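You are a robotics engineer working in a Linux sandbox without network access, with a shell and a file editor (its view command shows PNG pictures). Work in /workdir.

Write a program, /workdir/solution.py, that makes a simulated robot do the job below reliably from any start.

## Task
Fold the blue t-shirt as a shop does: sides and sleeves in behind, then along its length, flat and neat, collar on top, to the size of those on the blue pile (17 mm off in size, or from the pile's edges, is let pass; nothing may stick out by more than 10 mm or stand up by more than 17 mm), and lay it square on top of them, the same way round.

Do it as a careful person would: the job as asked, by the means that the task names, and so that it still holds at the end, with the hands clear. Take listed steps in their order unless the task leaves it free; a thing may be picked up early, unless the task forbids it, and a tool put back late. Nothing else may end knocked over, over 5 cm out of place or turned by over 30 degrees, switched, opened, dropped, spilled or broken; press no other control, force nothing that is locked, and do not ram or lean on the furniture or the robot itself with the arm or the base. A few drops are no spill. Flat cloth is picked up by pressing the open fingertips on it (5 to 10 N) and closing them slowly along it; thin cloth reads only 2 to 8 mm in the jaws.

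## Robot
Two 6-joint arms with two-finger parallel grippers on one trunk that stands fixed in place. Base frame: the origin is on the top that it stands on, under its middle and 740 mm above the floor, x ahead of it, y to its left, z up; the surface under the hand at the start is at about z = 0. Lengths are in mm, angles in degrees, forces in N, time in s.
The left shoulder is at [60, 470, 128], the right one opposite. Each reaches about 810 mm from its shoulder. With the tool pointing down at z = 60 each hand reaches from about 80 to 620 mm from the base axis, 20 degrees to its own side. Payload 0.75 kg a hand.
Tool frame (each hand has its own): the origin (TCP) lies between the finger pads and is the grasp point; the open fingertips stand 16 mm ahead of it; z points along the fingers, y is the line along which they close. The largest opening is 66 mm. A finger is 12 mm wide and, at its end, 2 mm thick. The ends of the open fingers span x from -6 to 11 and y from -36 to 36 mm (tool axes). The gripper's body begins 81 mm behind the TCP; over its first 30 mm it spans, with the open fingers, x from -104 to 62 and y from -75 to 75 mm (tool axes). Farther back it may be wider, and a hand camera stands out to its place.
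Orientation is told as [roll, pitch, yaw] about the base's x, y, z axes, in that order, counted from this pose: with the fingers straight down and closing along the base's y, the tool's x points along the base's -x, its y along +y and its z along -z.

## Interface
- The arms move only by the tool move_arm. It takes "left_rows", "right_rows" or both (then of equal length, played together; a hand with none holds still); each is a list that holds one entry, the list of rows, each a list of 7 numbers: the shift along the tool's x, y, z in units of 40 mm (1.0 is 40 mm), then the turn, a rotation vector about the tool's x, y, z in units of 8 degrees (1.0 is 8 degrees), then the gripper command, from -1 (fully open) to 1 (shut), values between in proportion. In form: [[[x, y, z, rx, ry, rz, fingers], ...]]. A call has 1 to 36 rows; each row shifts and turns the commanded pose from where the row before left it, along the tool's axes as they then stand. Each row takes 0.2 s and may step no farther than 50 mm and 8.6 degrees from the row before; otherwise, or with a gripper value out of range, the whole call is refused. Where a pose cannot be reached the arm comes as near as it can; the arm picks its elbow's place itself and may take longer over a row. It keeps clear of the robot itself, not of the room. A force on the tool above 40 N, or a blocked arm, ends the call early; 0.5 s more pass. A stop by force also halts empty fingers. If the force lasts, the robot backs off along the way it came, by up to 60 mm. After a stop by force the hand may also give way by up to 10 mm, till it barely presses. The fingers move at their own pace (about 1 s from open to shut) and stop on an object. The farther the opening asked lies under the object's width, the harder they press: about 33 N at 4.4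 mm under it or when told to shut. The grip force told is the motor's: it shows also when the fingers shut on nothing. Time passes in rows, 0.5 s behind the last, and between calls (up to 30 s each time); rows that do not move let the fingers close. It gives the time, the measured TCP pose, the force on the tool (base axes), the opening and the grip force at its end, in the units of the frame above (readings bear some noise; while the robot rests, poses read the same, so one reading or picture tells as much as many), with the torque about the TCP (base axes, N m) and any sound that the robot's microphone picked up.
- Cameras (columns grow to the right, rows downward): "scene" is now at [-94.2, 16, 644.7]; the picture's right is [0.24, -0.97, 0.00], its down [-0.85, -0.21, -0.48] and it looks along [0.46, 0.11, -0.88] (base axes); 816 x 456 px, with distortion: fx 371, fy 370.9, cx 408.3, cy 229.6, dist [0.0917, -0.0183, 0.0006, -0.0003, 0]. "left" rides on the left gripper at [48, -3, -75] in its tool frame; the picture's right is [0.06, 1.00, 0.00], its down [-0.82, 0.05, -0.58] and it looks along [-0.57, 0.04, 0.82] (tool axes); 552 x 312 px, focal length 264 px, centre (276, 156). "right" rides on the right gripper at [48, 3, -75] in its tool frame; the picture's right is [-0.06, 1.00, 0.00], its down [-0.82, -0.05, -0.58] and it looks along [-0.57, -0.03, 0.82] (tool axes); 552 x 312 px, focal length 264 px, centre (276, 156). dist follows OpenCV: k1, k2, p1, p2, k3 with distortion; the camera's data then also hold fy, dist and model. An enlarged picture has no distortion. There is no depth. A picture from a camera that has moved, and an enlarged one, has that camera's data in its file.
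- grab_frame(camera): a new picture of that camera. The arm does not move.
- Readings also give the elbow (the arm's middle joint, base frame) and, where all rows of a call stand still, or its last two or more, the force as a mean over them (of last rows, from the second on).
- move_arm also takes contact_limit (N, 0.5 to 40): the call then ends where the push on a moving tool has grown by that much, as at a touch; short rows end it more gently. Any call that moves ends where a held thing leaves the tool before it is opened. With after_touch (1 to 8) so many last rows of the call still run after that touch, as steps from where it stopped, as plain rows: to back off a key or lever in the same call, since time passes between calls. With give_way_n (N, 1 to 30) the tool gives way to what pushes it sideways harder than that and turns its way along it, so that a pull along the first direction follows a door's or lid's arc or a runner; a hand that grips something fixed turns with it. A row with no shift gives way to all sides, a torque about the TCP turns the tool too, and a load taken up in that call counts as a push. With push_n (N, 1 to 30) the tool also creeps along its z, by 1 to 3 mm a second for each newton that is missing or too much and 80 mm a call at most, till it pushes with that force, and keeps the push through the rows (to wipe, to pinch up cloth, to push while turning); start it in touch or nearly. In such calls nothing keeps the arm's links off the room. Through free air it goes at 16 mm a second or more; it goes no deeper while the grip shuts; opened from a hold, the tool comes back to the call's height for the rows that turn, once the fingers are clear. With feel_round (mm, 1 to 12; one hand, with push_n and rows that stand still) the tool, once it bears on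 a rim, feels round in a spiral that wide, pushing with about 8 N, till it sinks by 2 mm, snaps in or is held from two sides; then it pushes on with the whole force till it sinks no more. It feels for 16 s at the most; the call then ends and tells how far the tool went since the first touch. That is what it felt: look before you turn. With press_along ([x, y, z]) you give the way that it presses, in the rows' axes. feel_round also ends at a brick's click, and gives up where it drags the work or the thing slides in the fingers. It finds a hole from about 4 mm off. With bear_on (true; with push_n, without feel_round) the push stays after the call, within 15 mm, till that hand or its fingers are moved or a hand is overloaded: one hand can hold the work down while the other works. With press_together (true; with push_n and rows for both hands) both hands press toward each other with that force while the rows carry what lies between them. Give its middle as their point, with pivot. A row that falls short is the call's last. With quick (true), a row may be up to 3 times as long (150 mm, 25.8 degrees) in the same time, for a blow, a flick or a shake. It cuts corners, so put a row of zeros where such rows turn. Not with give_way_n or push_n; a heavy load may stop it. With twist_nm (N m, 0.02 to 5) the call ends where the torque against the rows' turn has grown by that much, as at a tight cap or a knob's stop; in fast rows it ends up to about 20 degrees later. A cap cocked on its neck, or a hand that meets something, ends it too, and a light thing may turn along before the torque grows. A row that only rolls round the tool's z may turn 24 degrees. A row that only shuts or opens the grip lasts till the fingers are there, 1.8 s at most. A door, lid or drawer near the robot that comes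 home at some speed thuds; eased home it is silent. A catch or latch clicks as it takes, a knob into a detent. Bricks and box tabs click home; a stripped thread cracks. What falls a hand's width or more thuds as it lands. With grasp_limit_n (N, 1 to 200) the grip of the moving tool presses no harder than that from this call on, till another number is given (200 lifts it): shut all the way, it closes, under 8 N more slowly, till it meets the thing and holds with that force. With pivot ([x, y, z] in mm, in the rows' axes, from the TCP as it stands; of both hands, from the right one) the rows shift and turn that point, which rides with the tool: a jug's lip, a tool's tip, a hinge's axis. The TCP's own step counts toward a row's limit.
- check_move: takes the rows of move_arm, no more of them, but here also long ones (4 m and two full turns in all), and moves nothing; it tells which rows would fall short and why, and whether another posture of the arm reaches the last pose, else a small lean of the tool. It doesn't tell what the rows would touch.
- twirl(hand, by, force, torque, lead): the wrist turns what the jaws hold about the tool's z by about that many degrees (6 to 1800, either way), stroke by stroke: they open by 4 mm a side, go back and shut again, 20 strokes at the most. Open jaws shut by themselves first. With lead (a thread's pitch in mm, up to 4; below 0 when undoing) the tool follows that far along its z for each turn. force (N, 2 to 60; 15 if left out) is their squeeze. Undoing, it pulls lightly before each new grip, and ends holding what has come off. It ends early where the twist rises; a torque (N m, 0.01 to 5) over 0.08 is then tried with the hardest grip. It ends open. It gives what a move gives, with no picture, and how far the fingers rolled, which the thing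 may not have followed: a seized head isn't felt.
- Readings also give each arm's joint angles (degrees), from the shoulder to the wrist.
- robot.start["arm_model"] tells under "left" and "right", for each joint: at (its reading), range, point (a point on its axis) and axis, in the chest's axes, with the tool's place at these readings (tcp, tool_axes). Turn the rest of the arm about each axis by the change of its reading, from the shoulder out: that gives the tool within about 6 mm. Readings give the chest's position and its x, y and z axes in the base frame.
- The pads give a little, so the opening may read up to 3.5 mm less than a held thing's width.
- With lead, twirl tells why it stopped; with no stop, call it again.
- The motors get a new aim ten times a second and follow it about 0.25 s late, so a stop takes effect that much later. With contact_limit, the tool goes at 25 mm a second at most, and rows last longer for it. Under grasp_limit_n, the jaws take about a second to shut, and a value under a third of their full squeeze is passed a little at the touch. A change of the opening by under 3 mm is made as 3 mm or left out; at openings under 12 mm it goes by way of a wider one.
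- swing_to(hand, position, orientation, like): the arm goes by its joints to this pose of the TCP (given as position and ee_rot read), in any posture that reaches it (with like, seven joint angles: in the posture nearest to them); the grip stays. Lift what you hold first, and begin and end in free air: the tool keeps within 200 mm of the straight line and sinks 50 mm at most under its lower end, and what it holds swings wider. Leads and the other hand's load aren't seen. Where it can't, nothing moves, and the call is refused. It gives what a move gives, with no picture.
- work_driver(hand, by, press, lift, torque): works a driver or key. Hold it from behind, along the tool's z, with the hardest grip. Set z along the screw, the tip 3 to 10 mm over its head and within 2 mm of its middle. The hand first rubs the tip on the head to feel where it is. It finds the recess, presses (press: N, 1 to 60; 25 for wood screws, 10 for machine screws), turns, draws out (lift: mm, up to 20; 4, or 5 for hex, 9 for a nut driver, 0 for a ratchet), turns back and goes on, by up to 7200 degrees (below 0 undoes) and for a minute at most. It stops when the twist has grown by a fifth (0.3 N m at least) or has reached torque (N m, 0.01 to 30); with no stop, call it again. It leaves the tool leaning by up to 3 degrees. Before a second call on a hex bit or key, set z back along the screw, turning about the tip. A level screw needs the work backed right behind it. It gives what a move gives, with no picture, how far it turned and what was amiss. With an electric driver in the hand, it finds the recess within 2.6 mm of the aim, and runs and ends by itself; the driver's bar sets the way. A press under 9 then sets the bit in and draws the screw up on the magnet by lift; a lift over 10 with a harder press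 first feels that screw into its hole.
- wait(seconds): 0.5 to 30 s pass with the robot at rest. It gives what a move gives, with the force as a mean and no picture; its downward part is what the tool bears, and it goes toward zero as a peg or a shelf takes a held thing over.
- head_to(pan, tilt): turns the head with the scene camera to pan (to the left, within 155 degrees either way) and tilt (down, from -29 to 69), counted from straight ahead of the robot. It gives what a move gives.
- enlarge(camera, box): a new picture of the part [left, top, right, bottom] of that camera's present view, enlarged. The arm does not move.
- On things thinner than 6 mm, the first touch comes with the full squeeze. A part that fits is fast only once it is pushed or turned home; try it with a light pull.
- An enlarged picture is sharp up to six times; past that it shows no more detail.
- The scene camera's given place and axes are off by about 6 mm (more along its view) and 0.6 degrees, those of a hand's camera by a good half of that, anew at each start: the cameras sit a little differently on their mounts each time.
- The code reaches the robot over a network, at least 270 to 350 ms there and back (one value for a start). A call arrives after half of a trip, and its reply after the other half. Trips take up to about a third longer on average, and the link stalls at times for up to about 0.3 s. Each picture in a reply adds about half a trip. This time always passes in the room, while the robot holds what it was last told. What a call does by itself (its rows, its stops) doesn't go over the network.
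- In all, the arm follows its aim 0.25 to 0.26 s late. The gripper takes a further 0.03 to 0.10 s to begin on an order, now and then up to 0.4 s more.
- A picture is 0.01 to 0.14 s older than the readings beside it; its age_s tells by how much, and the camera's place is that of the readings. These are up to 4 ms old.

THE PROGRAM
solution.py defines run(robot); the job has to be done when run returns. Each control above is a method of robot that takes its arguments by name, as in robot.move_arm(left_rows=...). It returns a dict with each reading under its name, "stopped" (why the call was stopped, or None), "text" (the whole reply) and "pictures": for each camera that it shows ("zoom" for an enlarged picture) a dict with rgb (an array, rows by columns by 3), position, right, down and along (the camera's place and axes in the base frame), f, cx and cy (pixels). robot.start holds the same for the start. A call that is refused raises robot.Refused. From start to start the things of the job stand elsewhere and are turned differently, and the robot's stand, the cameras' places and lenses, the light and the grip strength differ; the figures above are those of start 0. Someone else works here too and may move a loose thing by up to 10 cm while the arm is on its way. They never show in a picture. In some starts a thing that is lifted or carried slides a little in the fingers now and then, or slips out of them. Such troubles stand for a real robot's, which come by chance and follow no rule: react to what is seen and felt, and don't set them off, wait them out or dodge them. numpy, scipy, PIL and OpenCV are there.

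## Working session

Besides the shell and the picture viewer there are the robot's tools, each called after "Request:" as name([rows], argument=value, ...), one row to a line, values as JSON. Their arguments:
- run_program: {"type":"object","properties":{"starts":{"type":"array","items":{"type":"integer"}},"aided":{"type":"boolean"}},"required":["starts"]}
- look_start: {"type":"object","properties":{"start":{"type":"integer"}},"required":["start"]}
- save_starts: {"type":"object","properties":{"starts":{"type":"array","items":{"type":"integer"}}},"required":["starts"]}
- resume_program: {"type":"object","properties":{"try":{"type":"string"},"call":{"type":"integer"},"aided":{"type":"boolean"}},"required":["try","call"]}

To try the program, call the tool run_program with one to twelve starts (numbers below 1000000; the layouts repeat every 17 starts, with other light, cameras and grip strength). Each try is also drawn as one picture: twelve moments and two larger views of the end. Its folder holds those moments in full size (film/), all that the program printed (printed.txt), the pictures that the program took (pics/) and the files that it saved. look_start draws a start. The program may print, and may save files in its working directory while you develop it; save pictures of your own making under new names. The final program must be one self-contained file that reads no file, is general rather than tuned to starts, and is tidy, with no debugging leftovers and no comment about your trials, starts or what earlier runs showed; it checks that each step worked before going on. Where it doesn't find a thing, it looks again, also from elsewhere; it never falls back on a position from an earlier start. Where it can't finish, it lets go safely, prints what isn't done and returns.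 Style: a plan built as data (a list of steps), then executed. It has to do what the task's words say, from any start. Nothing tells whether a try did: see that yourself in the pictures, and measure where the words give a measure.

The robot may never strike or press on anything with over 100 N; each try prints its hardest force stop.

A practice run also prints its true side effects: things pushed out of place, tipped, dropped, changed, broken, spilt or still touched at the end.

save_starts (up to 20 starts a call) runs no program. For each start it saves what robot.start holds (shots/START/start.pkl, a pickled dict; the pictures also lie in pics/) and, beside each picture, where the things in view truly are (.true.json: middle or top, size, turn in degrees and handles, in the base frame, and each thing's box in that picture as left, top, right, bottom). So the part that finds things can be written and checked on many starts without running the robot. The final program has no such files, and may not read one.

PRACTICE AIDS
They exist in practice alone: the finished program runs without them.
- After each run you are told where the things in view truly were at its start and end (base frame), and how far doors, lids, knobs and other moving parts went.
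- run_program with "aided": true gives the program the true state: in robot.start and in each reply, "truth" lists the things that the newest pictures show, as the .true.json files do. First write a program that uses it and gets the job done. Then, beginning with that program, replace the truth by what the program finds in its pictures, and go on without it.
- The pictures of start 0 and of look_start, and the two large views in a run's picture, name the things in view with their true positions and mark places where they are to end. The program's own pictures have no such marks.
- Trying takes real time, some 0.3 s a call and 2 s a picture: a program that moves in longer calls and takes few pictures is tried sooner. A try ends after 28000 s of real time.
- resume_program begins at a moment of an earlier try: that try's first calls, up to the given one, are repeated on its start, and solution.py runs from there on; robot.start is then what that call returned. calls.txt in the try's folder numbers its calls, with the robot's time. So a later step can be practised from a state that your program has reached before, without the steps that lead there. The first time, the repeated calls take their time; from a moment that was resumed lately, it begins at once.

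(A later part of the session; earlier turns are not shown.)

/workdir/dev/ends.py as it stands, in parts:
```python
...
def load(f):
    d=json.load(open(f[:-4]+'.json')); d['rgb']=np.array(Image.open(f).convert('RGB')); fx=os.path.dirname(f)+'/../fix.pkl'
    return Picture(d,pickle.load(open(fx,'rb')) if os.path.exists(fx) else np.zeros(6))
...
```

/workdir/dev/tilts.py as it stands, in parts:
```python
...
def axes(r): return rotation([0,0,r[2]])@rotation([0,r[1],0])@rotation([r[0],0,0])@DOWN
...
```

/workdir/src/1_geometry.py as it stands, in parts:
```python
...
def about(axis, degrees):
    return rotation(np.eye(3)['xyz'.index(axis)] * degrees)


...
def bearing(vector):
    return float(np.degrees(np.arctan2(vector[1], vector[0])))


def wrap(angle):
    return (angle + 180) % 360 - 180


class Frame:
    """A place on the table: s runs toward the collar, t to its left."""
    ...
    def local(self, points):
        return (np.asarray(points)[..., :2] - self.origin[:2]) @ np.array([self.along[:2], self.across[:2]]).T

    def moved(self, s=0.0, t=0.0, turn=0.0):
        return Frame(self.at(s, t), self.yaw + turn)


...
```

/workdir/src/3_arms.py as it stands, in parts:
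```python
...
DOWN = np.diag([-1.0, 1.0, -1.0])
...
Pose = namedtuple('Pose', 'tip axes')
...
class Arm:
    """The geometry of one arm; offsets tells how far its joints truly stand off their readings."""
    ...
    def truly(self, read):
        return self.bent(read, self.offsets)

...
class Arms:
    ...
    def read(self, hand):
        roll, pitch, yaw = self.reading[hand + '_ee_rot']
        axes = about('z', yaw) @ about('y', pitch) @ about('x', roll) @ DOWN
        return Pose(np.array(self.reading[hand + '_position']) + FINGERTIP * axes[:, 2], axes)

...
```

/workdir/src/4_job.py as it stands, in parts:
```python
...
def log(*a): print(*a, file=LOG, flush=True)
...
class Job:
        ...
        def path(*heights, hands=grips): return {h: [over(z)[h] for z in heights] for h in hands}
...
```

Request:
run_program(starts=[35,39,42,49,36,37,40,44,38,41,43,47], aided=true)

```text
start 35: the program ran to its end; ended at 191 s after 96 calls; force stops 0; side effects: none; picture: runs/018_start35/film.png
truly, at the start (base frame, mm): blue t-shirt middle [291.0, 87.0, 2.0], its own corners (two of the hem, then the upper outer ends) [[37.0, 216.0, 2.0], [87.0, -113.0, 2.0], [443.0, -145.0, 3.0], [366.0, 354.0, 3.0]], the middle of its top edge [492.0, 118.0, 2.0], 100% lying open; folded blue t-shirt middle [253.0, -287.0, 31.0], turned -92.0 degrees; folded blue t-shirt middle [263.0, -297.0, 10.0], turned -94.0 degrees
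truly, at the end (base frame, mm): blue t-shirt middle [257.0, -284.0, 54.0], its own corners (two of the hem, then the upper outer ends) [[359.0, -283.0, 43.0], [356.0, -365.0, 49.0], [289.0, -217.0, 55.0], [272.0, -341.0, 59.0]], the middle of its top edge [355.0, -288.0, 62.0], 24% lying open; folded blue t-shirt middle [253.0, -287.0, 31.0], turned -92.0 degrees; folded blue t-shirt middle [263.0, -297.0, 10.0], turned -94.0 degrees
1 D w l5.0/3 r4.7/6 e+2+3 strip: o=[126.5, 88.7] yaw=0.9 L=443 w0=157 w1=178 out=4 skew=-3
w l8.5/9 r9.1/22 short 0 start 120 aside 8
top 84.0 73.0

start 39: the program ran to its end; ended at 209 s after 104 calls; force stops 0; side effects: none; picture: runs/018_start39/film.png
truly, at the start (base frame, mm): blue t-shirt middle [277.0, 122.0, 2.0], its own corners (two of the hem, then the upper outer ends) [[9.0, 220.0, 2.0], [98.0, -101.0, 2.0], [455.0, -91.0, 3.0], [320.0, 395.0, 3.0]], the middle of its top edge [472.0, 176.0, 2.0], 100% lying open; folded blue t-shirt middle [168.0, -257.0, 31.0], turned -114.0 degrees; folded blue t-shirt middle [173.0, -264.0, 10.0], turned -117.0 degrees
truly, at the end (base frame, mm): blue t-shirt middle [180.0, -250.0, 53.0], its own corners (two of the hem, then the upper outer ends) [[298.0, -286.0, 42.0], [269.0, -330.0, 46.0], [236.0, -216.0, 61.0], [171.0, -315.0, 52.0]], the middle of its top edge [264.0, -291.0, 59.0], 25% lying open; folded blue t-shirt middle [168.0, -257.0, 31.0], turned -114.0 degrees; folded blue t-shirt middle [173.0, -264.0, 10.0], turned -117.0 degrees
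5 D w l3.0/29 r3.1/27 e+12+3 e-4-2 strip: o=[126.9, 103.2] yaw=0.1 L=445 w0=154 w1=170 out=2 skew=-4
w l6.1/23 r6.8/25 short 0 start 128 aside 8
top 80.0 74.0

start 42: the program ran to its end; ended at 207 s after 102 calls; force stops 0; side effects: none; picture: runs/018_start42/film.png
truly, at the start (base frame, mm): blue t-shirt middle [306.0, 121.0, 2.0], its own corners (two of the hem, then the upper outer ends) [[73.0, 286.0, 2.0], [76.0, -47.0, 2.0], [423.0, -130.0, 3.0], [419.0, 374.0, 3.0]], the middle of its top edge [509.0, 123.0, 2.0], 100% lying open; folded blue t-shirt middle [169.0, -247.0, 31.0], turned -92.0 degrees; folded blue t-shirt middle [180.0, -257.0, 10.0], turned -94.0 degrees
truly, at the end (base frame, mm): blue t-shirt middle [178.0, -249.0, 54.0], its own corners (two of the hem, then the upper outer ends) [[307.0, -238.0, 25.0], [304.0, -272.0, 58.0], [203.0, -210.0, 58.0], [191.0, -314.0, 59.0]], the middle of its top edge [269.0, -248.0, 56.0], 24% lying open; folded blue t-shirt middle [169.0, -247.0, 31.0], turned -91.0 degrees; folded blue t-shirt middle [180.0, -257.0, 10.0], turned -94.0 degrees
8 D w l3.2/21 r3.5/20 e+13+14 e-12-1 strip: o=[124.4, 106.3] yaw=1.9 L=449 w0=145 w1=167 out=9 skew=-9
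w l7.0/20 r7.8/22 short 0 start 128 aside 8
top 84.0 76.0

start 49: the program ran to its end; ended at 201 s after 101 calls; force stops 0; side effects: none; picture: runs/018_start49/film.png
truly, at the start (base frame, mm): blue t-shirt middle [276.0, 142.0, 2.0], its own corners (two of the hem, then the upper outer ends) [[15.0, 257.0, 2.0], [84.0, -69.0, 2.0], [441.0, -81.0, 3.0], [336.0, 413.0, 3.0]], the middle of its top edge [474.0, 184.0, 2.0], 100% lying open; folded blue t-shirt middle [246.0, -283.0, 31.0], turned -63.0 degrees; folded blue t-shirt middle [258.0, -289.0, 10.0], turned -66.0 degrees
truly, at the end (base frame, mm): blue t-shirt middle [254.0, -277.0, 54.0], its own corners (two of the hem, then the upper outer ends) [[343.0, -196.0, 46.0], [363.0, -256.0, 43.0], [273.0, -220.0, 64.0], [311.0, -303.0, 51.0]], the middle of its top edge [328.0, -233.0, 48.0], 25% lying open; folded blue t-shirt middle [245.0, -283.0, 31.0], turned -63.0 degrees; folded blue t-shirt middle [258.0, -289.0, 10.0], turned -66.0 degrees
15 D w l3.1/21 r3.4/21 e+12+2 e+5-9 strip: o=[130.8, 111.1] yaw=-2.9 L=437 w0=163 w1=175 out=3 skew=-3
w l6.5/27 r6.2/19 short 0 start 128 aside 8
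top 94.0 77.0

start 36: the program ran to its end; ended at 195 s after 96 calls; force stops 0; side effects: none; picture: runs/018_start36/film.png
truly, at the start (base frame, mm): blue t-shirt middle [279.0, 216.0, 2.0], its own corners (two of the hem, then the upper outer ends) [[16.0, 328.0, 2.0], [90.0, 3.0, 2.0], [446.0, -5.0, 3.0], [335.0, 488.0, 3.0]], the middle of its top edge [477.0, 261.0, 2.0], 100% lying open; folded blue t-shirt middle [182.0, -240.0, 31.0], turned -83.0 degrees; folded blue t-shirt middle [196.0, -242.0, 10.0], turned -86.0 degrees
truly, at the end (base frame, mm): blue t-shirt middle [163.0, -243.0, 55.0], its own corners (two of the hem, then the upper outer ends) [[222.0, -215.0, 49.0], [243.0, -267.0, 48.0], [208.0, -175.0, 58.0], [197.0, -233.0, 55.0]], the middle of its top edge [274.0, -218.0, 43.0], 27% lying open; folded blue t-shirt middle [182.0, -240.0, 31.0], turned -83.0 degrees; folded blue t-shirt middle [196.0, -242.0, 10.0], turned -86.0 degrees
2 E w l3.0/20 r3.4/20 e+7-4 strip: o=[148.1, 88.1] yaw=0.5 L=446 w0=168 w1=167 out=2 skew=-16
w l7.2/23 r8.0/19 short 0 start 128 aside 8
top 82.0 79.0

start 37: the program ran to its end; ended at 203 s after 100 calls; force stops 0; side effects: none; picture: runs/018_start37/film.png
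truly, at the start (base frame, mm): blue t-shirt middle [299.0, 110.0, 2.0], its own corners (two of the hem, then the upper outer ends) [[81.0, 295.0, 2.0], [55.0, -37.0, 2.0], [394.0, -150.0, 3.0], [433.0, 353.0, 3.0]], the middle of its top edge [501.0, 95.0, 2.0], 100% lying open; folded blue t-shirt middle [108.0, -236.0, 31.0], turned -94.0 degrees; folded blue t-shirt middle [117.0, -249.0, 10.0], turned -97.0 degrees
truly, at the end (base frame, mm): blue t-shirt middle [101.0, -240.0, 53.0], its own corners (two of the hem, then the upper outer ends) [[197.0, -212.0, 50.0], [194.0, -289.0, 56.0], [164.0, -201.0, 63.0], [167.0, -263.0, 49.0]], the middle of its top edge [207.0, -261.0, 44.0], 27% lying open; folded blue t-shirt middle [108.0, -236.0, 31.0], turned -94.0 degrees; folded blue t-shirt middle [117.0, -249.0, 10.0], turned -97.0 degrees
3 E w l3.4/21 r3.4/21 e+4-9 strip: o=[149.7, 89.4] yaw=-0.0 L=442 w0=165 w1=163 out=2 skew=-6
w l6.8/25 r6.5/21 short 56 start 128 aside 8
top 81.0 73.0

start 40: the program ran to its end; ended at 198 s after 95 calls; force stops 0; side effects: none; picture: runs/018_start40/film.png
truly, at the start (base frame, mm): blue t-shirt middle [293.0, 178.0, 2.0], its own corners (two of the hem, then the upper outer ends) [[46.0, 321.0, 2.0], [79.0, -11.0, 2.0], [431.0, -62.0, 2.0], [383.0, 440.0, 3.0]], the middle of its top edge [495.0, 197.0, 2.0], 100% lying open; folded blue t-shirt middle [214.0, -211.0, 31.0], turned -106.0 degrees; folded blue t-shirt middle [221.0, -222.0, 10.0], turned -108.0 degrees
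truly, at the end (base frame, mm): blue t-shirt middle [210.0, -206.0, 54.0], its own corners (two of the hem, then the upper outer ends) [[279.0, -222.0, 47.0], [269.0, -244.0, 50.0], [282.0, -188.0, 62.0], [248.0, -275.0, 58.0]], the middle of its top edge [320.0, -227.0, 43.0], 27% lying open; folded blue t-shirt middle [214.0, -211.0, 31.0], turned -106.0 degrees; folded blue t-shirt middle [221.0, -222.0, 10.0], turned -108.0 degrees
6 E w l3.1/26 r3.4/26 e+7-11 strip: o=[149.3, 90.0] yaw=-0.5 L=436 w0=166 w1=165 out=3 skew=-13
w l6.5/25 r7.3/23 short 0 start 128 aside 8
top 81.0 72.0

start 44: the program ran to its end; ended at 211 s after 106 calls; force stops 0; side effects: none; picture: runs/018_start44/film.png
truly, at the start (base frame, mm): blue t-shirt middle [284.0, 219.0, 2.0], its own corners (two of the hem, then the upper outer ends) [[12.0, 307.0, 2.0], [114.0, -10.0, 2.0], [470.0, 14.0, 3.0], [316.0, 494.0, 3.0]], the middle of its top edge [477.0, 281.0, 2.0], 100% lying open; folded blue t-shirt middle [212.0, -159.0, 31.0], turned -76.0 degrees; folded blue t-shirt middle [226.0, -158.0, 10.0], turned -79.0 degrees
truly, at the end (base frame, mm): blue t-shirt middle [200.0, -161.0, 54.0], its own corners (two of the hem, then the upper outer ends) [[282.0, -79.0, 46.0], [275.0, -173.0, 48.0], [252.0, -98.0, 59.0], [228.0, -195.0, 59.0]], the middle of its top edge [303.0, -126.0, 43.0], 26% lying open; folded blue t-shirt middle [212.0, -159.0, 31.0], turned -76.0 degrees; folded blue t-shirt middle [226.0, -158.0, 10.0], turned -79.0 degrees
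10 E w l3.4/20 r3.4/20 e+2-14 e-1-11 strip: o=[150.2, 82.9] yaw=-2.1 L=442 w0=160 w1=166 out=2 skew=-17
w l6.7/25 r6.4/26 short 0 start 128 aside 8
top 80.0 74.0

start 38: the program ran to its end; ended at 206 s after 105 calls; force stops 0; side effects: none; picture: runs/018_start38/film.png
truly, at the start (base frame, mm): blue t-shirt middle [276.0, 220.0, 2.0], its own corners (two of the hem, then the upper outer ends) [[2.0, 301.0, 2.0], [112.0, -14.0, 2.0], [467.0, 20.0, 3.0], [301.0, 496.0, 3.0]], the middle of its top edge [467.0, 287.0, 2.0], 100% lying open; folded blue t-shirt middle [192.0, -231.0, 31.0], turned -89.0 degrees; folded blue t-shirt middle [203.0, -239.0, 10.0], turned -92.0 degrees
truly, at the end (base frame, mm): blue t-shirt middle [191.0, -224.0, 54.0], its own corners (two of the hem, then the upper outer ends) [[277.0, -183.0, 45.0], [253.0, -268.0, 56.0], [260.0, -168.0, 56.0], [233.0, -268.0, 51.0]], the middle of its top edge [302.0, -196.0, 43.0], 28% lying open; folded blue t-shirt middle [192.0, -231.0, 31.0], turned -89.0 degrees; folded blue t-shirt middle [203.0, -239.0, 10.0], turned -92.0 degrees
4 F w l3.2/21 r3.5/21 e-0-16 e-5-16 strip: o=[177.0, 77.1] yaw=-1.9 L=438 w0=155 w1=161 out=4 skew=-17
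w l6.2/21 r5.7/20 short 0 start 128 aside 8
top 80.0 73.0

start 41: the program ran to its end; ended at 200 s after 101 calls; force stops 0; side effects: none; picture: runs/018_start41/film.png
truly, at the start (base frame, mm): blue t-shirt middle [289.0, 208.0, 2.0], its own corners (two of the hem, then the upper outer ends) [[24.0, 313.0, 2.0], [105.0, -10.0, 2.0], [462.0, -9.0, 3.0], [339.0, 480.0, 3.0]], the middle of its top edge [486.0, 257.0, 2.0], 100% lying open; folded blue t-shirt middle [250.0, -201.0, 31.0], turned -82.0 degrees; folded blue t-shirt middle [264.0, -202.0, 10.0], turned -85.0 degrees
truly, at the end (base frame, mm): blue t-shirt middle [244.0, -201.0, 54.0], its own corners (two of the hem, then the upper outer ends) [[331.0, -134.0, 46.0], [320.0, -218.0, 49.0], [306.0, -150.0, 60.0], [292.0, -224.0, 51.0]], the middle of its top edge [354.0, -183.0, 43.0], 27% lying open; folded blue t-shirt middle [250.0, -201.0, 31.0], turned -82.0 degrees; folded blue t-shirt middle [264.0, -202.0, 10.0], turned -85.0 degrees
7 F w l3.1/20 r3.4/21 e-4-22 e+0-18 strip: o=[177.2, 67.2] yaw=-0.4 L=441 w0=163 w1=156 out=2 skew=-22
w l7.0/21 r6.2/21 short 0 start 128 aside 8
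top 83.0 75.0

start 43: the program ran to its end; ended at 202 s after 102 calls; force stops 0; side effects: none; picture: runs/018_start43/film.png
truly, at the start (base frame, mm): blue t-shirt middle [286.0, 111.0, 2.0], its own corners (two of the hem, then the upper outer ends) [[18.0, 209.0, 2.0], [107.0, -112.0, 2.0], [464.0, -102.0, 3.0], [329.0, 384.0, 3.0]], the middle of its top edge [481.0, 165.0, 2.0], 100% lying open; folded blue t-shirt middle [201.0, -236.0, 31.0], turned -113.0 degrees; folded blue t-shirt middle [206.0, -242.0, 10.0], turned -115.0 degrees
truly, at the end (base frame, mm): blue t-shirt middle [196.0, -232.0, 54.0], its own corners (two of the hem, then the upper outer ends) [[282.0, -277.0, 49.0], [247.0, -286.0, 50.0], [272.0, -206.0, 64.0], [190.0, -278.0, 54.0]], the middle of its top edge [308.0, -256.0, 59.0], 26% lying open; folded blue t-shirt middle [201.0, -235.0, 31.0], turned -113.0 degrees; folded blue t-shirt middle [206.0, -242.0, 10.0], turned -115.0 degrees
9 F w l4.4/5 r3.9/7 e+3-12 e+2-11 strip: o=[182.9, 87.9] yaw=-3.0 L=447 w0=159 w1=168 out=3 skew=-14
w l8.1/12 r7.4/14 short 0 start 128 aside 8
top 89.0 75.0

start 47: the program ran to its end; ended at 215 s after 101 calls; force stops 0; side effects: none; picture: runs/018_start47/film.png
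truly, at the start (base frame, mm): blue t-shirt middle [262.0, 162.0, 2.0], its own corners (two of the hem, then the upper outer ends) [[-14.0, 234.0, 2.0], [106.0, -77.0, 2.0], [460.0, -32.0, 3.0], [277.0, 439.0, 3.0]], the middle of its top edge [451.0, 236.0, 2.0], 100% lying open; folded blue t-shirt middle [160.0, -218.0, 31.0], turned -72.0 degrees; folded blue t-shirt middle [173.0, -218.0, 10.0], turned -75.0 degrees
truly, at the end (base frame, mm): blue t-shirt middle [155.0, -218.0, 52.0], its own corners (two of the hem, then the upper outer ends) [[234.0, -155.0, 52.0], [251.0, -214.0, 51.0], [203.0, -161.0, 64.0], [210.0, -233.0, 50.0]], the middle of its top edge [259.0, -185.0, 43.0], 28% lying open; folded blue t-shirt middle [160.0, -218.0, 31.0], turned -72.0 degrees; folded blue t-shirt middle [173.0, -218.0, 10.0], turned -75.0 degrees
13 F w l4.9/5 r4.6/6 e+4-7 strip: o=[180.0, 92.5] yaw=-0.8 L=440 w0=162 w1=167 out=1 skew=-8
w l8.4/11 r7.8/10 short 40 start 128 aside 8
top 76.0 72.0
```

```bash
cd /workdir; S="35 39 42 49 36 37 40 44 38 41 43 47"; python3 dev/over.py 018 $S; python3 dev/sides.py 018 $S | cut -c1-125; cat >> dev/sides.py <<'E'
E
python3 - <<'E'
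import pickle,numpy as np,re
exec(open('/workdir/src/1_geometry.py').read())
for run,ss in (('017',(17,18,22,25,19,20,23,27)),('018',(35,39,42,49,36,37,40,44,38,41,43,47))):
  for s in ss:
    d=f'/workdir/runs/{run}_start{s}'; raw=pickle.load(open(d+'/raw.pkl','rb')); last=''
    yaw=float(re.findall(r'yaw=(\S+)',[l for l in open(d+'/log.txt') if l.startswith('strip')][0])[0])
    for name,tag,kw,r in raw:
        if name=='move_arm' and tag not in('arrive','park','up'): last=tag
        if name=='enlarge' and last=='open':
            t=[t for t in r['truth'] if t['name']=='blue t-shirt'][0]; F=Frame(t['neck'],yaw).moved(-434); print(s,F.local(np.array(t['own_corners'])).round().astype(int).tolist(),t['top_z']); break
E
```

```text
 35 w 156 171 166 barrel L +9 R +1 | hang hemL  +1 hemR +22 slvR  +9 slvL  +5 neck +12 | end   -0  +78   +0   +8 neck  -2 | f
 39 w 152 163 160 barrel L +6 R +1 | hang hemL +11 hemR +34 slvR  +2 slvL -13 neck -10 | end  +13  +38   +6  -21 neck -14 | f
 42 w 146 156 151 barrel L +9 R -2 | hang hemL +16 hemR +15 slvR  -3 slvL  +8 neck  -4 | end  +21  +28   +4   +5 neck -17 | f
 49 w 164 169 174 barrel L -2 R +2 | hang hemL +23 hemR -13 slvR  +7 slvL +29 neck  -9 | end  +27  +14  +11  +19 neck  -6 | f
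 36 w 166 169 164 barrel L +5 R -1 | hang hemL  -9 hemR +18 slvR  +6 slvL +36 neck  -4 | end   -1  +19   +0  +42 neck  +4 | f
 37 w 164 165 161 barrel L +2 R +1 | hang hemL  +9 hemR +29 slvR +32 slvL +38 neck -18 | end  +32  +29  +25  +48 neck -15 | f
 40 w 164 168 161 barrel L +3 R +3 | hang hemL +20 hemR -16 slvR +37 slvL +25 neck  -4 | end   +7   -8  +27  +16 neck  +1 | f
 44 w 158 164 154 barrel L +5 R +3 | hang hemL +38 hemR +13 slvR +22 slvL  +7 neck  -4 | end  +52  +19  +19   +3 neck  +2 | f
 38 w 155 160 154 barrel L +6 R -1 | hang hemL +28 hemR +35 slvR  +3 slvL  -5 neck +13 | end  +48  +27   -2  +13 neck +30 | f
 41 w 162 161 156 barrel L +3 R -1 | hang hemL  +4 hemR +21 slvR +20 slvL  -1 neck  -2 | end  +40  +22  +20   +1 neck  -7 | f
 43 w 159 165 160 barrel L +4 R +2 | hang hemL  +8 hemR +33 slvR  +1 slvL -17 neck +14 | end  -15  +27  +10  -24 neck  +4 | f
 47 w 162 165 162 barrel L +2 R +1 | hang hemL +21 hemR +21 slvR +21 slvL  +7 neck  +1 | end  +29  +17  +25  +13 neck  -8 | f
avg w 159 165 160 barrel L +4 R +1 | hang hemL +14 hemR +18 slvR +13 slvL +10 neck  -1 | end  +21  +26  +12  +10 neck  -2 | f
17 [[16, -15], [10, -7], [359, 47], [348, -78]] 26.0
18 [[17, -2], [8, -3], [360, 69], [336, -68]] 22.0
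22 [[10, 2], [11, -7], [362, 56], [344, -67]] 25.0
25 [[13, -14], [11, -14], [358, 59], [343, -80]] 26.0
19 [[6, 14], [21, -13], [363, 41], [331, -76]] 27.0
20 [[10, -13], [8, -18], [358, 60], [340, -85]] 22.0
23 [[16, -12], [14, -15], [363, 52], [346, -66]] 26.0
27 [[8, 3], [10, -23], [357, 48], [334, -70]] 27.0
35 [[12, 4], [10, -1], [357, 67], [339, -66]] 23.0
39 [[13, -8], [9, -9], [361, 49], [328, -53]] 26.0
42 [[12, -27], [12, -12], [363, 24], [344, -89]] 28.0
49 [[13, -6], [15, -28], [359, 42], [348, -79]] 27.0
36 [[7, 14], [12, -22], [356, 55], [309, -44]] 25.0
37 [[8, 2], [9, -15], [357, 67], [321, -67]] 24.0
40 [[10, -13], [16, -38], [357, 54], [328, -81]] 24.0
44 [[5, 1], [15, -17], [361, 61], [309, -50]] 27.0
38 [[8, -5], [20, -15], [366, 57], [303, -54]] 24.0
41 [[1, 5], [12, -15], [359, 52], [291, -40]] 25.0
43 [[5, -10], [10, -20], [356, 46], [300, -38]] 23.0
47 [[10, -1], [12, -16], [359, 57], [307, -52]] 26.0
```

View /tmp/t.png

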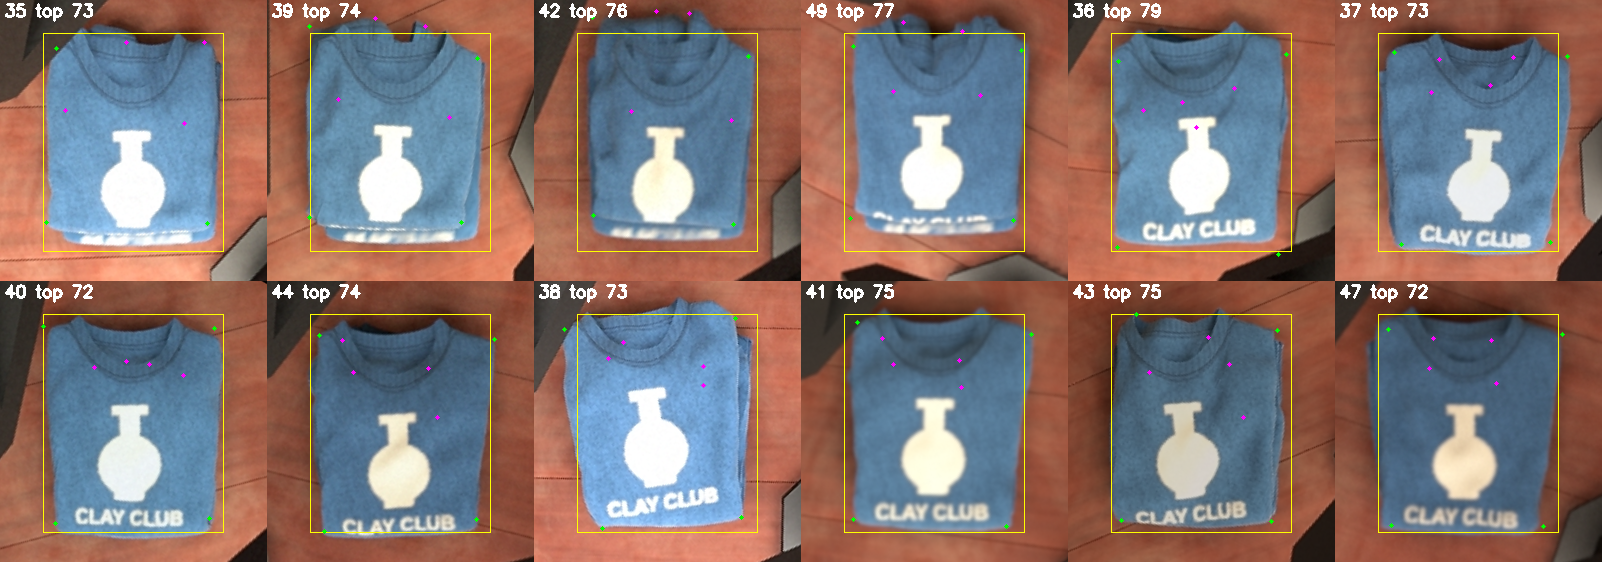

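```bash
cd /workdir && cat > dev/skew2.py <<'E'
import pickle,numpy as np,re,glob,sys,os
sys.argv=sys.argv[:1]
exec(open('/workdir/dev/ends.py').read().split("if __name__")[0])
exec(open('/workdir/src/3_arms.py').read())
R=[]
for d in sorted(glob.glob('/workdir/runs/01[4789]_start*')+glob.glob('/workdir/runs/02*_start*')):
    if not os.path.exists(d+'/raw.pkl'): continue
    raw=pickle.load(open(d+'/raw.pkl','rb')); last=''; out={}; L=open(d+'/log.txt').read().split('\n')
    try: sl=[l for l in L if l.startswith(('strip','creased'))][-1]; held=eval(re.findall(r'\{.*\}',[l for l in L if l.startswith('held')][1])[0])
    except IndexError: continue
    yaw=float(re.findall(r'yaw=(\S+)',sl)[0]); o=eval(re.findall(r'o=(\[.*?\])',sl)[0]); F=Frame(o,yaw)
    off=re.findall(r'\[[^\]]*\]',[l for l in L if l.startswith('tune')][0]); arms={'left':Arm('left',np.array(eval(off[1]))),'right':Arm('right',np.array(eval(off[2])))}
    def pose(r,h):
        roll,pitch,y=r[h+'_ee_rot']; ax=about('z',y)@about('y',pitch)@about('x',roll)@DOWN; return arms[h].truly(Pose(np.array(r[h+'_position'])+16*ax[:,2],ax))
    for name,tag,kw,r in raw:
        if name=='move_arm' and tag not in('arrive','park','up','stereo','overhead'): last=tag
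        t=[t for t in r.get('truth',[]) if t['name']=='blue t-shirt']
        if name=='move_arm' and tag=='firm': firm=r
        if name=='enlarge' and t and last not in out: out[last]=(t[0],r)
    if 'lift' not in out: continue
    t0=out['open'][0]; t1,r=out['lift']; g=lambda t,k:F.local(np.array(t[k]))
    neck=(g(t1,'neck')-g(t0,'neck'))[1]; hem=(g(t1,'own_corners')-g(t0,'own_corners'))[:2,1].mean(); cen=(g(t1,'centre')-g(t0,'centre'))[1]
    pl,pr=pose(r,'left'),pose(r,'right'); fl,fr=pose(firm,'left'),pose(firm,'right')
    mv=(F.local(pl.tip)+F.local(pr.tip)-F.local(fl.tip)-F.local(fr.tip))[1]/2
    sp=held['left'][1]-held['right'][1]
    row=[neck-mv,hem-mv,cen-mv,(held['left'][0]-held['right'][0])/sp*57,(F.local(fl.tip)-F.local(fr.tip))[0]/sp*57,(pl.tip-pr.tip)[2]/sp*57,wrap(bearing(fl.axes[:,1])-yaw),wrap(bearing(-fr.axes[:,1])-yaw),firm['left_gripper_width']-firm['right_gripper_width'],(held['left'][1]+held['right'][1])/2,(g(t0,'neck')-g(t0,'centre'))[1],sp]
    R.append(row)
    if '-v' in os.environ.get('V',''): print(d[14:],np.round(row).astype(int))
R=np.array(R); np.set_printoptions(linewidth=200,suppress=True)
print('neck hem cen | ds_held ds_firm dz yawL yawR dw tmid neck0 spacing'); print(R.mean(0).round(1)); print(R.std(0).round(1)); print(np.corrcoef(R.T)[:3].round(2))
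E
python3 dev/skew2.py
```

```text
Traceback (most recent call last):
  File "/workdir/dev/skew2.py", line 23, in <module>
    pl,pr=pose(r,'left'),pose(r,'right'); fl,fr=pose(firm,'left'),pose(firm,'right')
          ~~~~^^^^^^^^^^
  File "/workdir/dev/skew2.py", line 14, in pose
    roll,pitch,y=r[h+'_ee_rot']; ax=about('z',y)@about('y',pitch)@about('x',roll)@DOWN; return arms[h].truly(Pose(np.array(r[h+'_position'])+16*ax[:,2],ax))
                 ~^^^^^^^^^^^^^
KeyError: 'left_ee_rot'
```

```bash
cd /workdir && ls && wc -l src/*.py && cat build.sh && cat src/1_geometry.py
```

```text
build.sh
dev
pics
runs
shots
solution.py
src
start0
   92 src/1_geometry.py
  199 src/2_vision.py
  219 src/3_arms.py
  168 src/4_job.py
   94 src/5_exp.py
    7 src/5_pat.py
  779 total
cat src/1_geometry.py src/2_vision.py src/3_arms.py src/4_job.py src/5_${1:-exp}.py > solution.py
[ -n "$2" ] && python3 dev/carry.py $2 >> solution.py
true
from collections import namedtuple

import cv2
import numpy as np
from scipy.spatial import cKDTree

UP = np.array([0.0, 0.0, 1.0])
LEVEL = np.array([1.0, 1.0, 0.0])


# ---------------------------------------------------------------- geometry

def rotation(degrees):
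    return cv2.Rodrigues(np.radians(np.asarray(degrees, float)))[0]


def about(axis, degrees):
    return rotation(np.eye(3)['xyz'.index(axis)] * degrees)


def turn_between(a, b):
    """The rotation vector, in a's own axes, that takes axes a to axes b."""
    return np.degrees(cv2.Rodrigues(a.T @ b)[0].ravel())


def heading(angle):
    return np.array([np.cos(np.radians(angle)), np.sin(np.radians(angle)), 0.0])


def bearing(vector):
    return float(np.degrees(np.arctan2(vector[1], vector[0])))


def wrap(angle):
    return (angle + 180) % 360 - 180


class Frame:
    """A place on the table: s runs toward the collar, t to its left."""

    def __init__(self, origin, yaw):
        self.origin = np.array([origin[0], origin[1], 0.0])
        self.yaw = float(wrap(yaw))
        self.along, self.across = heading(yaw), heading(yaw + 90)

    def at(self, s, t, z=0.0):
        return self.origin + s * self.along + t * self.across + z * UP

    def local(self, points):
        return (np.asarray(points)[..., :2] - self.origin[:2]) @ np.array([self.along[:2], self.across[:2]]).T

    def moved(self, s=0.0, t=0.0, turn=0.0):
        return Frame(self.at(s, t), self.yaw + turn)


BASE = Frame((0, 0), 0)


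class Outline:
    """A closed polygon that tells how far points lie off it."""

    def __init__(self, corners):
        points, normals = [], []
        for a, b in zip(corners, np.roll(corners, -1, axis=0)):
            length = max(np.linalg.norm(b - a), 1e-6)
            count = int(length / 2) + 1
            points.append(a + (np.arange(count)[:, None] + 0.5) / count * (b - a))
            normals.append(np.tile([a[1] - b[1], b[0] - a[0]], (count, 1)) / length)
        self.points, self.normals = np.vstack(points), np.vstack(normals)
        self.tree = cKDTree(self.points)

    def distance(self, points):
        return self.tree.query(points)[0]

    def fit(self, place, spread, noise=1.0, rounds=12, worth=40):
        """The numbers x, each about spread in size, for which the points place(x) lie on the outline.

        All the points together count as much as worth independent ones."""
        spread = np.asarray(spread, float)
        x = np.zeros(len(spread))
        for tolerance in np.geomspace(20, 2, rounds):
            points = place(x * spread)
            distance, nearest = self.tree.query(points)
            normal = self.normals[nearest]
            weight = 1 / noise / np.hypot(1, distance / noise / tolerance) ** 2
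            miss = ((points - self.points[nearest]) * normal).sum(1) * weight
            slope = np.array([((place((x + 0.01 * e) * spread) - points) * normal).sum(1) * weight / 0.01
                              for e in np.eye(len(x))])
            share = min(1.0, worth / len(points))
            x -= np.linalg.solve(share * slope @ slope.T + np.eye(len(x)), share * slope @ miss + x)
        return x * spread
```

```bash
cd /workdir && cat src/2_vision.py
```

```text
# ---------------------------------------------------------------- vision

HALF_SHIRT = [(0, 167), (262, 167), (248, 204), (338, 258), (397, 165), (417, 120), (436, 68), (450, 54), (438, 30)]
SHIRT = np.array(HALF_SHIRT + [(434, 0)] + [(s, -t) for s, t in HALF_SHIRT[::-1]], float)


class Picture:
    """A picture with its camera; fix shifts and turns the camera, in its own axes."""

    def __init__(self, data, fix=np.zeros(6)):
        self.data, self.rgb = data, np.ascontiguousarray(data['rgb'])
        axes = np.array([data['right'], data['down'], data['along']], float).T
        self.position = np.asarray(data['position'], float) + axes @ fix[:3]
        self.axes = axes @ rotation(fix[3:])
        self.focal = np.array([data['f'], data.get('fy') or data['f']], float)
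        self.centre = np.array([data['cx'], data['cy']], float)

    def project(self, points):
        ray = (points - self.position) @ self.axes
        flat = ray[..., :2] / np.maximum(ray[..., 2:], 1e-3)
        if self.data.get('dist') is not None:
            k1, k2 = self.data['dist'][:2]
            r2 = np.minimum((flat ** 2).sum(-1, keepdims=True), 4.0)
            flat = flat * (1 + r2 * (k1 + r2 * k2))
        return self.centre + self.focal * flat

    def rays(self, pixels):
        """For a picture without distortion."""
        return np.c_[(pixels - self.centre) / self.focal, np.ones(len(pixels))] @ self.axes.T


def meet_plane(position, rays, z):
    return position[:2] + rays[:, :2] * (z - position[2]) / np.minimum(rays[:, 2:], -1e-3)


def grown(mask, pixels):
    size = 2 * max(1, int(round(pixels))) + 1
    return cv2.dilate(mask.astype(np.uint8), np.ones((size, size), np.uint8)) > 0


def smooth(rgb, blur):
    return cv2.GaussianBlur(rgb.astype(np.float32), (0, 0), blur)


def blueness(rgb):
    return (rgb[..., 2] - rgb[..., 0]) / (rgb[..., 2] + rgb[..., 0] + 20)


def colours(rgb, blur=0.8):
    """Masks of blue cloth, of the cream print on it and of the wooden top."""
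    rgb = smooth(rgb, blur)
    red, green, tint = rgb[..., 0], rgb[..., 1], blueness(rgb)
    deep = ~grown(tint < 0.1, 1)
    cloth = (tint > -0.08) & grown(deep, 3)
    wood = (tint < -0.2) & (green < 0.75 * red)
    level = np.median(green[deep]) if deep.any() else 255
    return cloth, (red > 1.25 * level) & (green > 0.85 * red), wood


class TopView:
    """A picture redrawn as seen from straight above a level plane; rows run along s, columns along t."""

    def __init__(self, picture, frame, span_s, span_t, z, cell):
        self.frame, self.cell = frame, cell
        self.s, self.t = np.arange(*span_s, cell), np.arange(*span_t, cell)
        pixels = picture.project(frame.at(self.s[:, None, None], self.t[None, :, None], z))
        self.rgb = cv2.remap(picture.rgb, pixels.astype(np.float32), None, cv2.INTER_LINEAR)
        self.cloth, self.print, self.wood = colours(self.rgb)

    def points(self, rows, cols):
        return self.frame.at(self.s[0] + self.cell * rows[:, None], self.t[0] + self.cell * cols[:, None])[:, :2]

    def patches(self, least=12000):
        """The pieces of blue cloth, largest first."""
        mask = self.cloth | (self.print & grown(self.cloth, 12 / self.cell))
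        mask = ~grown(~grown(mask, 1), 1)
        contours = cv2.findContours(mask.astype(np.uint8), cv2.RETR_EXTERNAL, cv2.CHAIN_APPROX_NONE)[0]
        found = [Patch(self, c) for c in contours if cv2.contourArea(c) * self.cell ** 2 > least]
        return sorted(found, key=lambda patch: -patch.area)


class Patch:
    """A piece of blue cloth: its points, those of its print, and its edge (free where wood lies beside it)."""

    def __init__(self, view, contour):
        mask = cv2.drawContours(np.zeros(view.cloth.shape, np.uint8), [contour], -1, 1, -1) > 0
        cols, rows = contour[:, 0].T
        self.area = mask.sum() * view.cell ** 2
        self.body = view.points(*np.nonzero(mask))
        self.print = view.points(*np.nonzero(mask & view.print))
        self.centre = self.body.mean(0)
        self.edge = view.points(rows, cols)
        self.free = grown(view.wood, 6 / view.cell)[rows, cols]
        cols, rows = cv2.approxPolyDP(contour, 1.0, True)[:, 0].T
        self.corners = view.points(rows, cols)


def fit_shape(points, shape, frame, rounds=12):
    """Moves frame till the points lie on shape; gives it and the mean miss."""
    middle = shape.points.mean(0)

    def moved(x):
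        return frame.moved(*(middle + x[:2]), x[2]).moved(*-middle)

    found = moved(shape.fit(lambda x: moved(x).local(points), (60, 60, 20), rounds=rounds))
    return found, float(np.minimum(shape.distance(found.local(points)), 30).mean())


def fit_open_shirt(patch):
    shape, points = Outline(SHIRT), patch.edge[patch.free]
    tries = [fit_shape(points[::10], shape, Frame(patch.centre, yaw).moved(-227), 8) for yaw in range(0, 360, 30)]
    return fit_shape(points[::3], shape, min(tries, key=lambda fit: fit[1])[0])


def scene_fix(picture, patch, frame, z):
    """The shift and turn of the scene camera that give the open shirt its true shape."""
    edge = patch.edge[patch.free][::3]
    rays = (np.c_[edge, np.full(len(edge), z)] - picture.position) @ picture.axes

    def place(fix):
        fixed = Picture(picture.data, fix)
        return frame.local(meet_plane(fixed.position, rays @ fixed.axes.T, z))

    return Outline(SHIRT).fit(place, (5, 5, 9, 0.6, 0.6, 0.6), noise=0.7)


def cloth_edge(rgb):
    """The places in a picture, finer than a pixel, where blue cloth meets the wooden top."""
    cloth, _, wood = colours(rgb, 1.0)
    level, near = blueness(smooth(rgb, 1.0)) + 0.03, (grown(wood, 3) & grown(cloth, 2))[:-1, :-1]
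    found = []
    for step, beside in (((0, 1), level[1:, :-1]), ((1, 0), level[:-1, 1:])):
        rows, cols = np.nonzero(near & (level[:-1, :-1] * beside < 0))
        share = level[rows, cols] / (level[rows, cols] - beside[rows, cols])
        found.append(np.c_[cols, rows] + np.outer(share, step))
    return np.vstack(found)


class Panel:
    """A shirt with its sides folded in. Its frame lies at the middle of the end without the collar."""

    def __init__(self, patch, yaw):
        self.patch = patch
        frame = Frame(patch.centre, yaw)
        for _ in range(3):
            s, left, right = self.sides(frame)
            slope, offset = line_through(s, (left + right) / 2)
            frame = frame.moved(0, offset, np.degrees(np.arctan(slope)))
        edge = frame.local(patch.edge)
        near = edge[(edge[:, 0] < 0) & (abs(edge[:, 1]) < 0.35 * np.median(left - right))]
        self.skew, start = line_through(near[:, 1], near[:, 0])
        self.frame = frame.moved(start)
        self.edge = self.frame.local(patch.edge)
        self.length = self.edge[:, 0].max()
        s, left, right = self.sides(self.frame)
        self.taper, self.base_width = line_through(s, left - right)
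        self.width = self.width_at(self.length / 2)
        self.sticks_out = float((abs(self.edge[:, 1]) - self.width_at(self.edge[:, 0]) / 2).max())

    def sides(self, frame):
        edge = frame.local(self.patch.edge)
        stations = np.arange(edge[:, 0].min() + 25, edge[:, 0].max() - 40, 6.0)
        cuts = [edge[abs(edge[:, 0] - s) < 3, 1] for s in stations]
        return stations, np.array([cut.max() for cut in cuts]), np.array([cut.min() for cut in cuts])

    def width_at(self, s):
        return self.base_width + self.taper * s

    def corner(self, side, back, inset):
        """The point that lies inset from a side (+1 is left) and back from the collar end."""
        beside = self.edge[abs(self.edge[:, 0] - (self.length - 25 - back)) < 20, 1]
        t = side * (np.median(side * beside[side * beside > 30]) - inset)
        return self.edge[abs(self.edge[:, 1] - t) < 2, 0].max() - back, t


def line_through(x, y):
    """Slope and offset of a line that ignores stray points."""
    weight = np.ones(len(x))
    for _ in range(6):
        slope, offset = np.polyfit(x, y, 1, w=weight)
        weight = 1 / np.hypot(1, (y - slope * x - offset) / 2)
    return float(slope), float(offset)


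def collar_bearing(patch):
    """The way from the lettering to the top of the picture printed on a shirt."""
    spread = patch.print - patch.print.mean(0)
    yaws = np.arange(0, 180, 2)
    cells = set(map(tuple, np.round(spread / 4).astype(int)))
    mirrored = []
    for yaw in yaws:
        across = heading(yaw + 90)[:2]
        image = spread[::7] - 2 * np.outer(spread[::7] @ across, across)
        mirrored.append(sum(cell in cells for cell in map(tuple, np.round(image / 4).astype(int))))
    yaw = yaws[np.argmax(mirrored)]
    s, t = Frame((0, 0), yaw).local(spread).T
    return float(yaw if s[abs(t) > 0.65 * abs(t).max()].mean() < 0 else yaw - 180)
```

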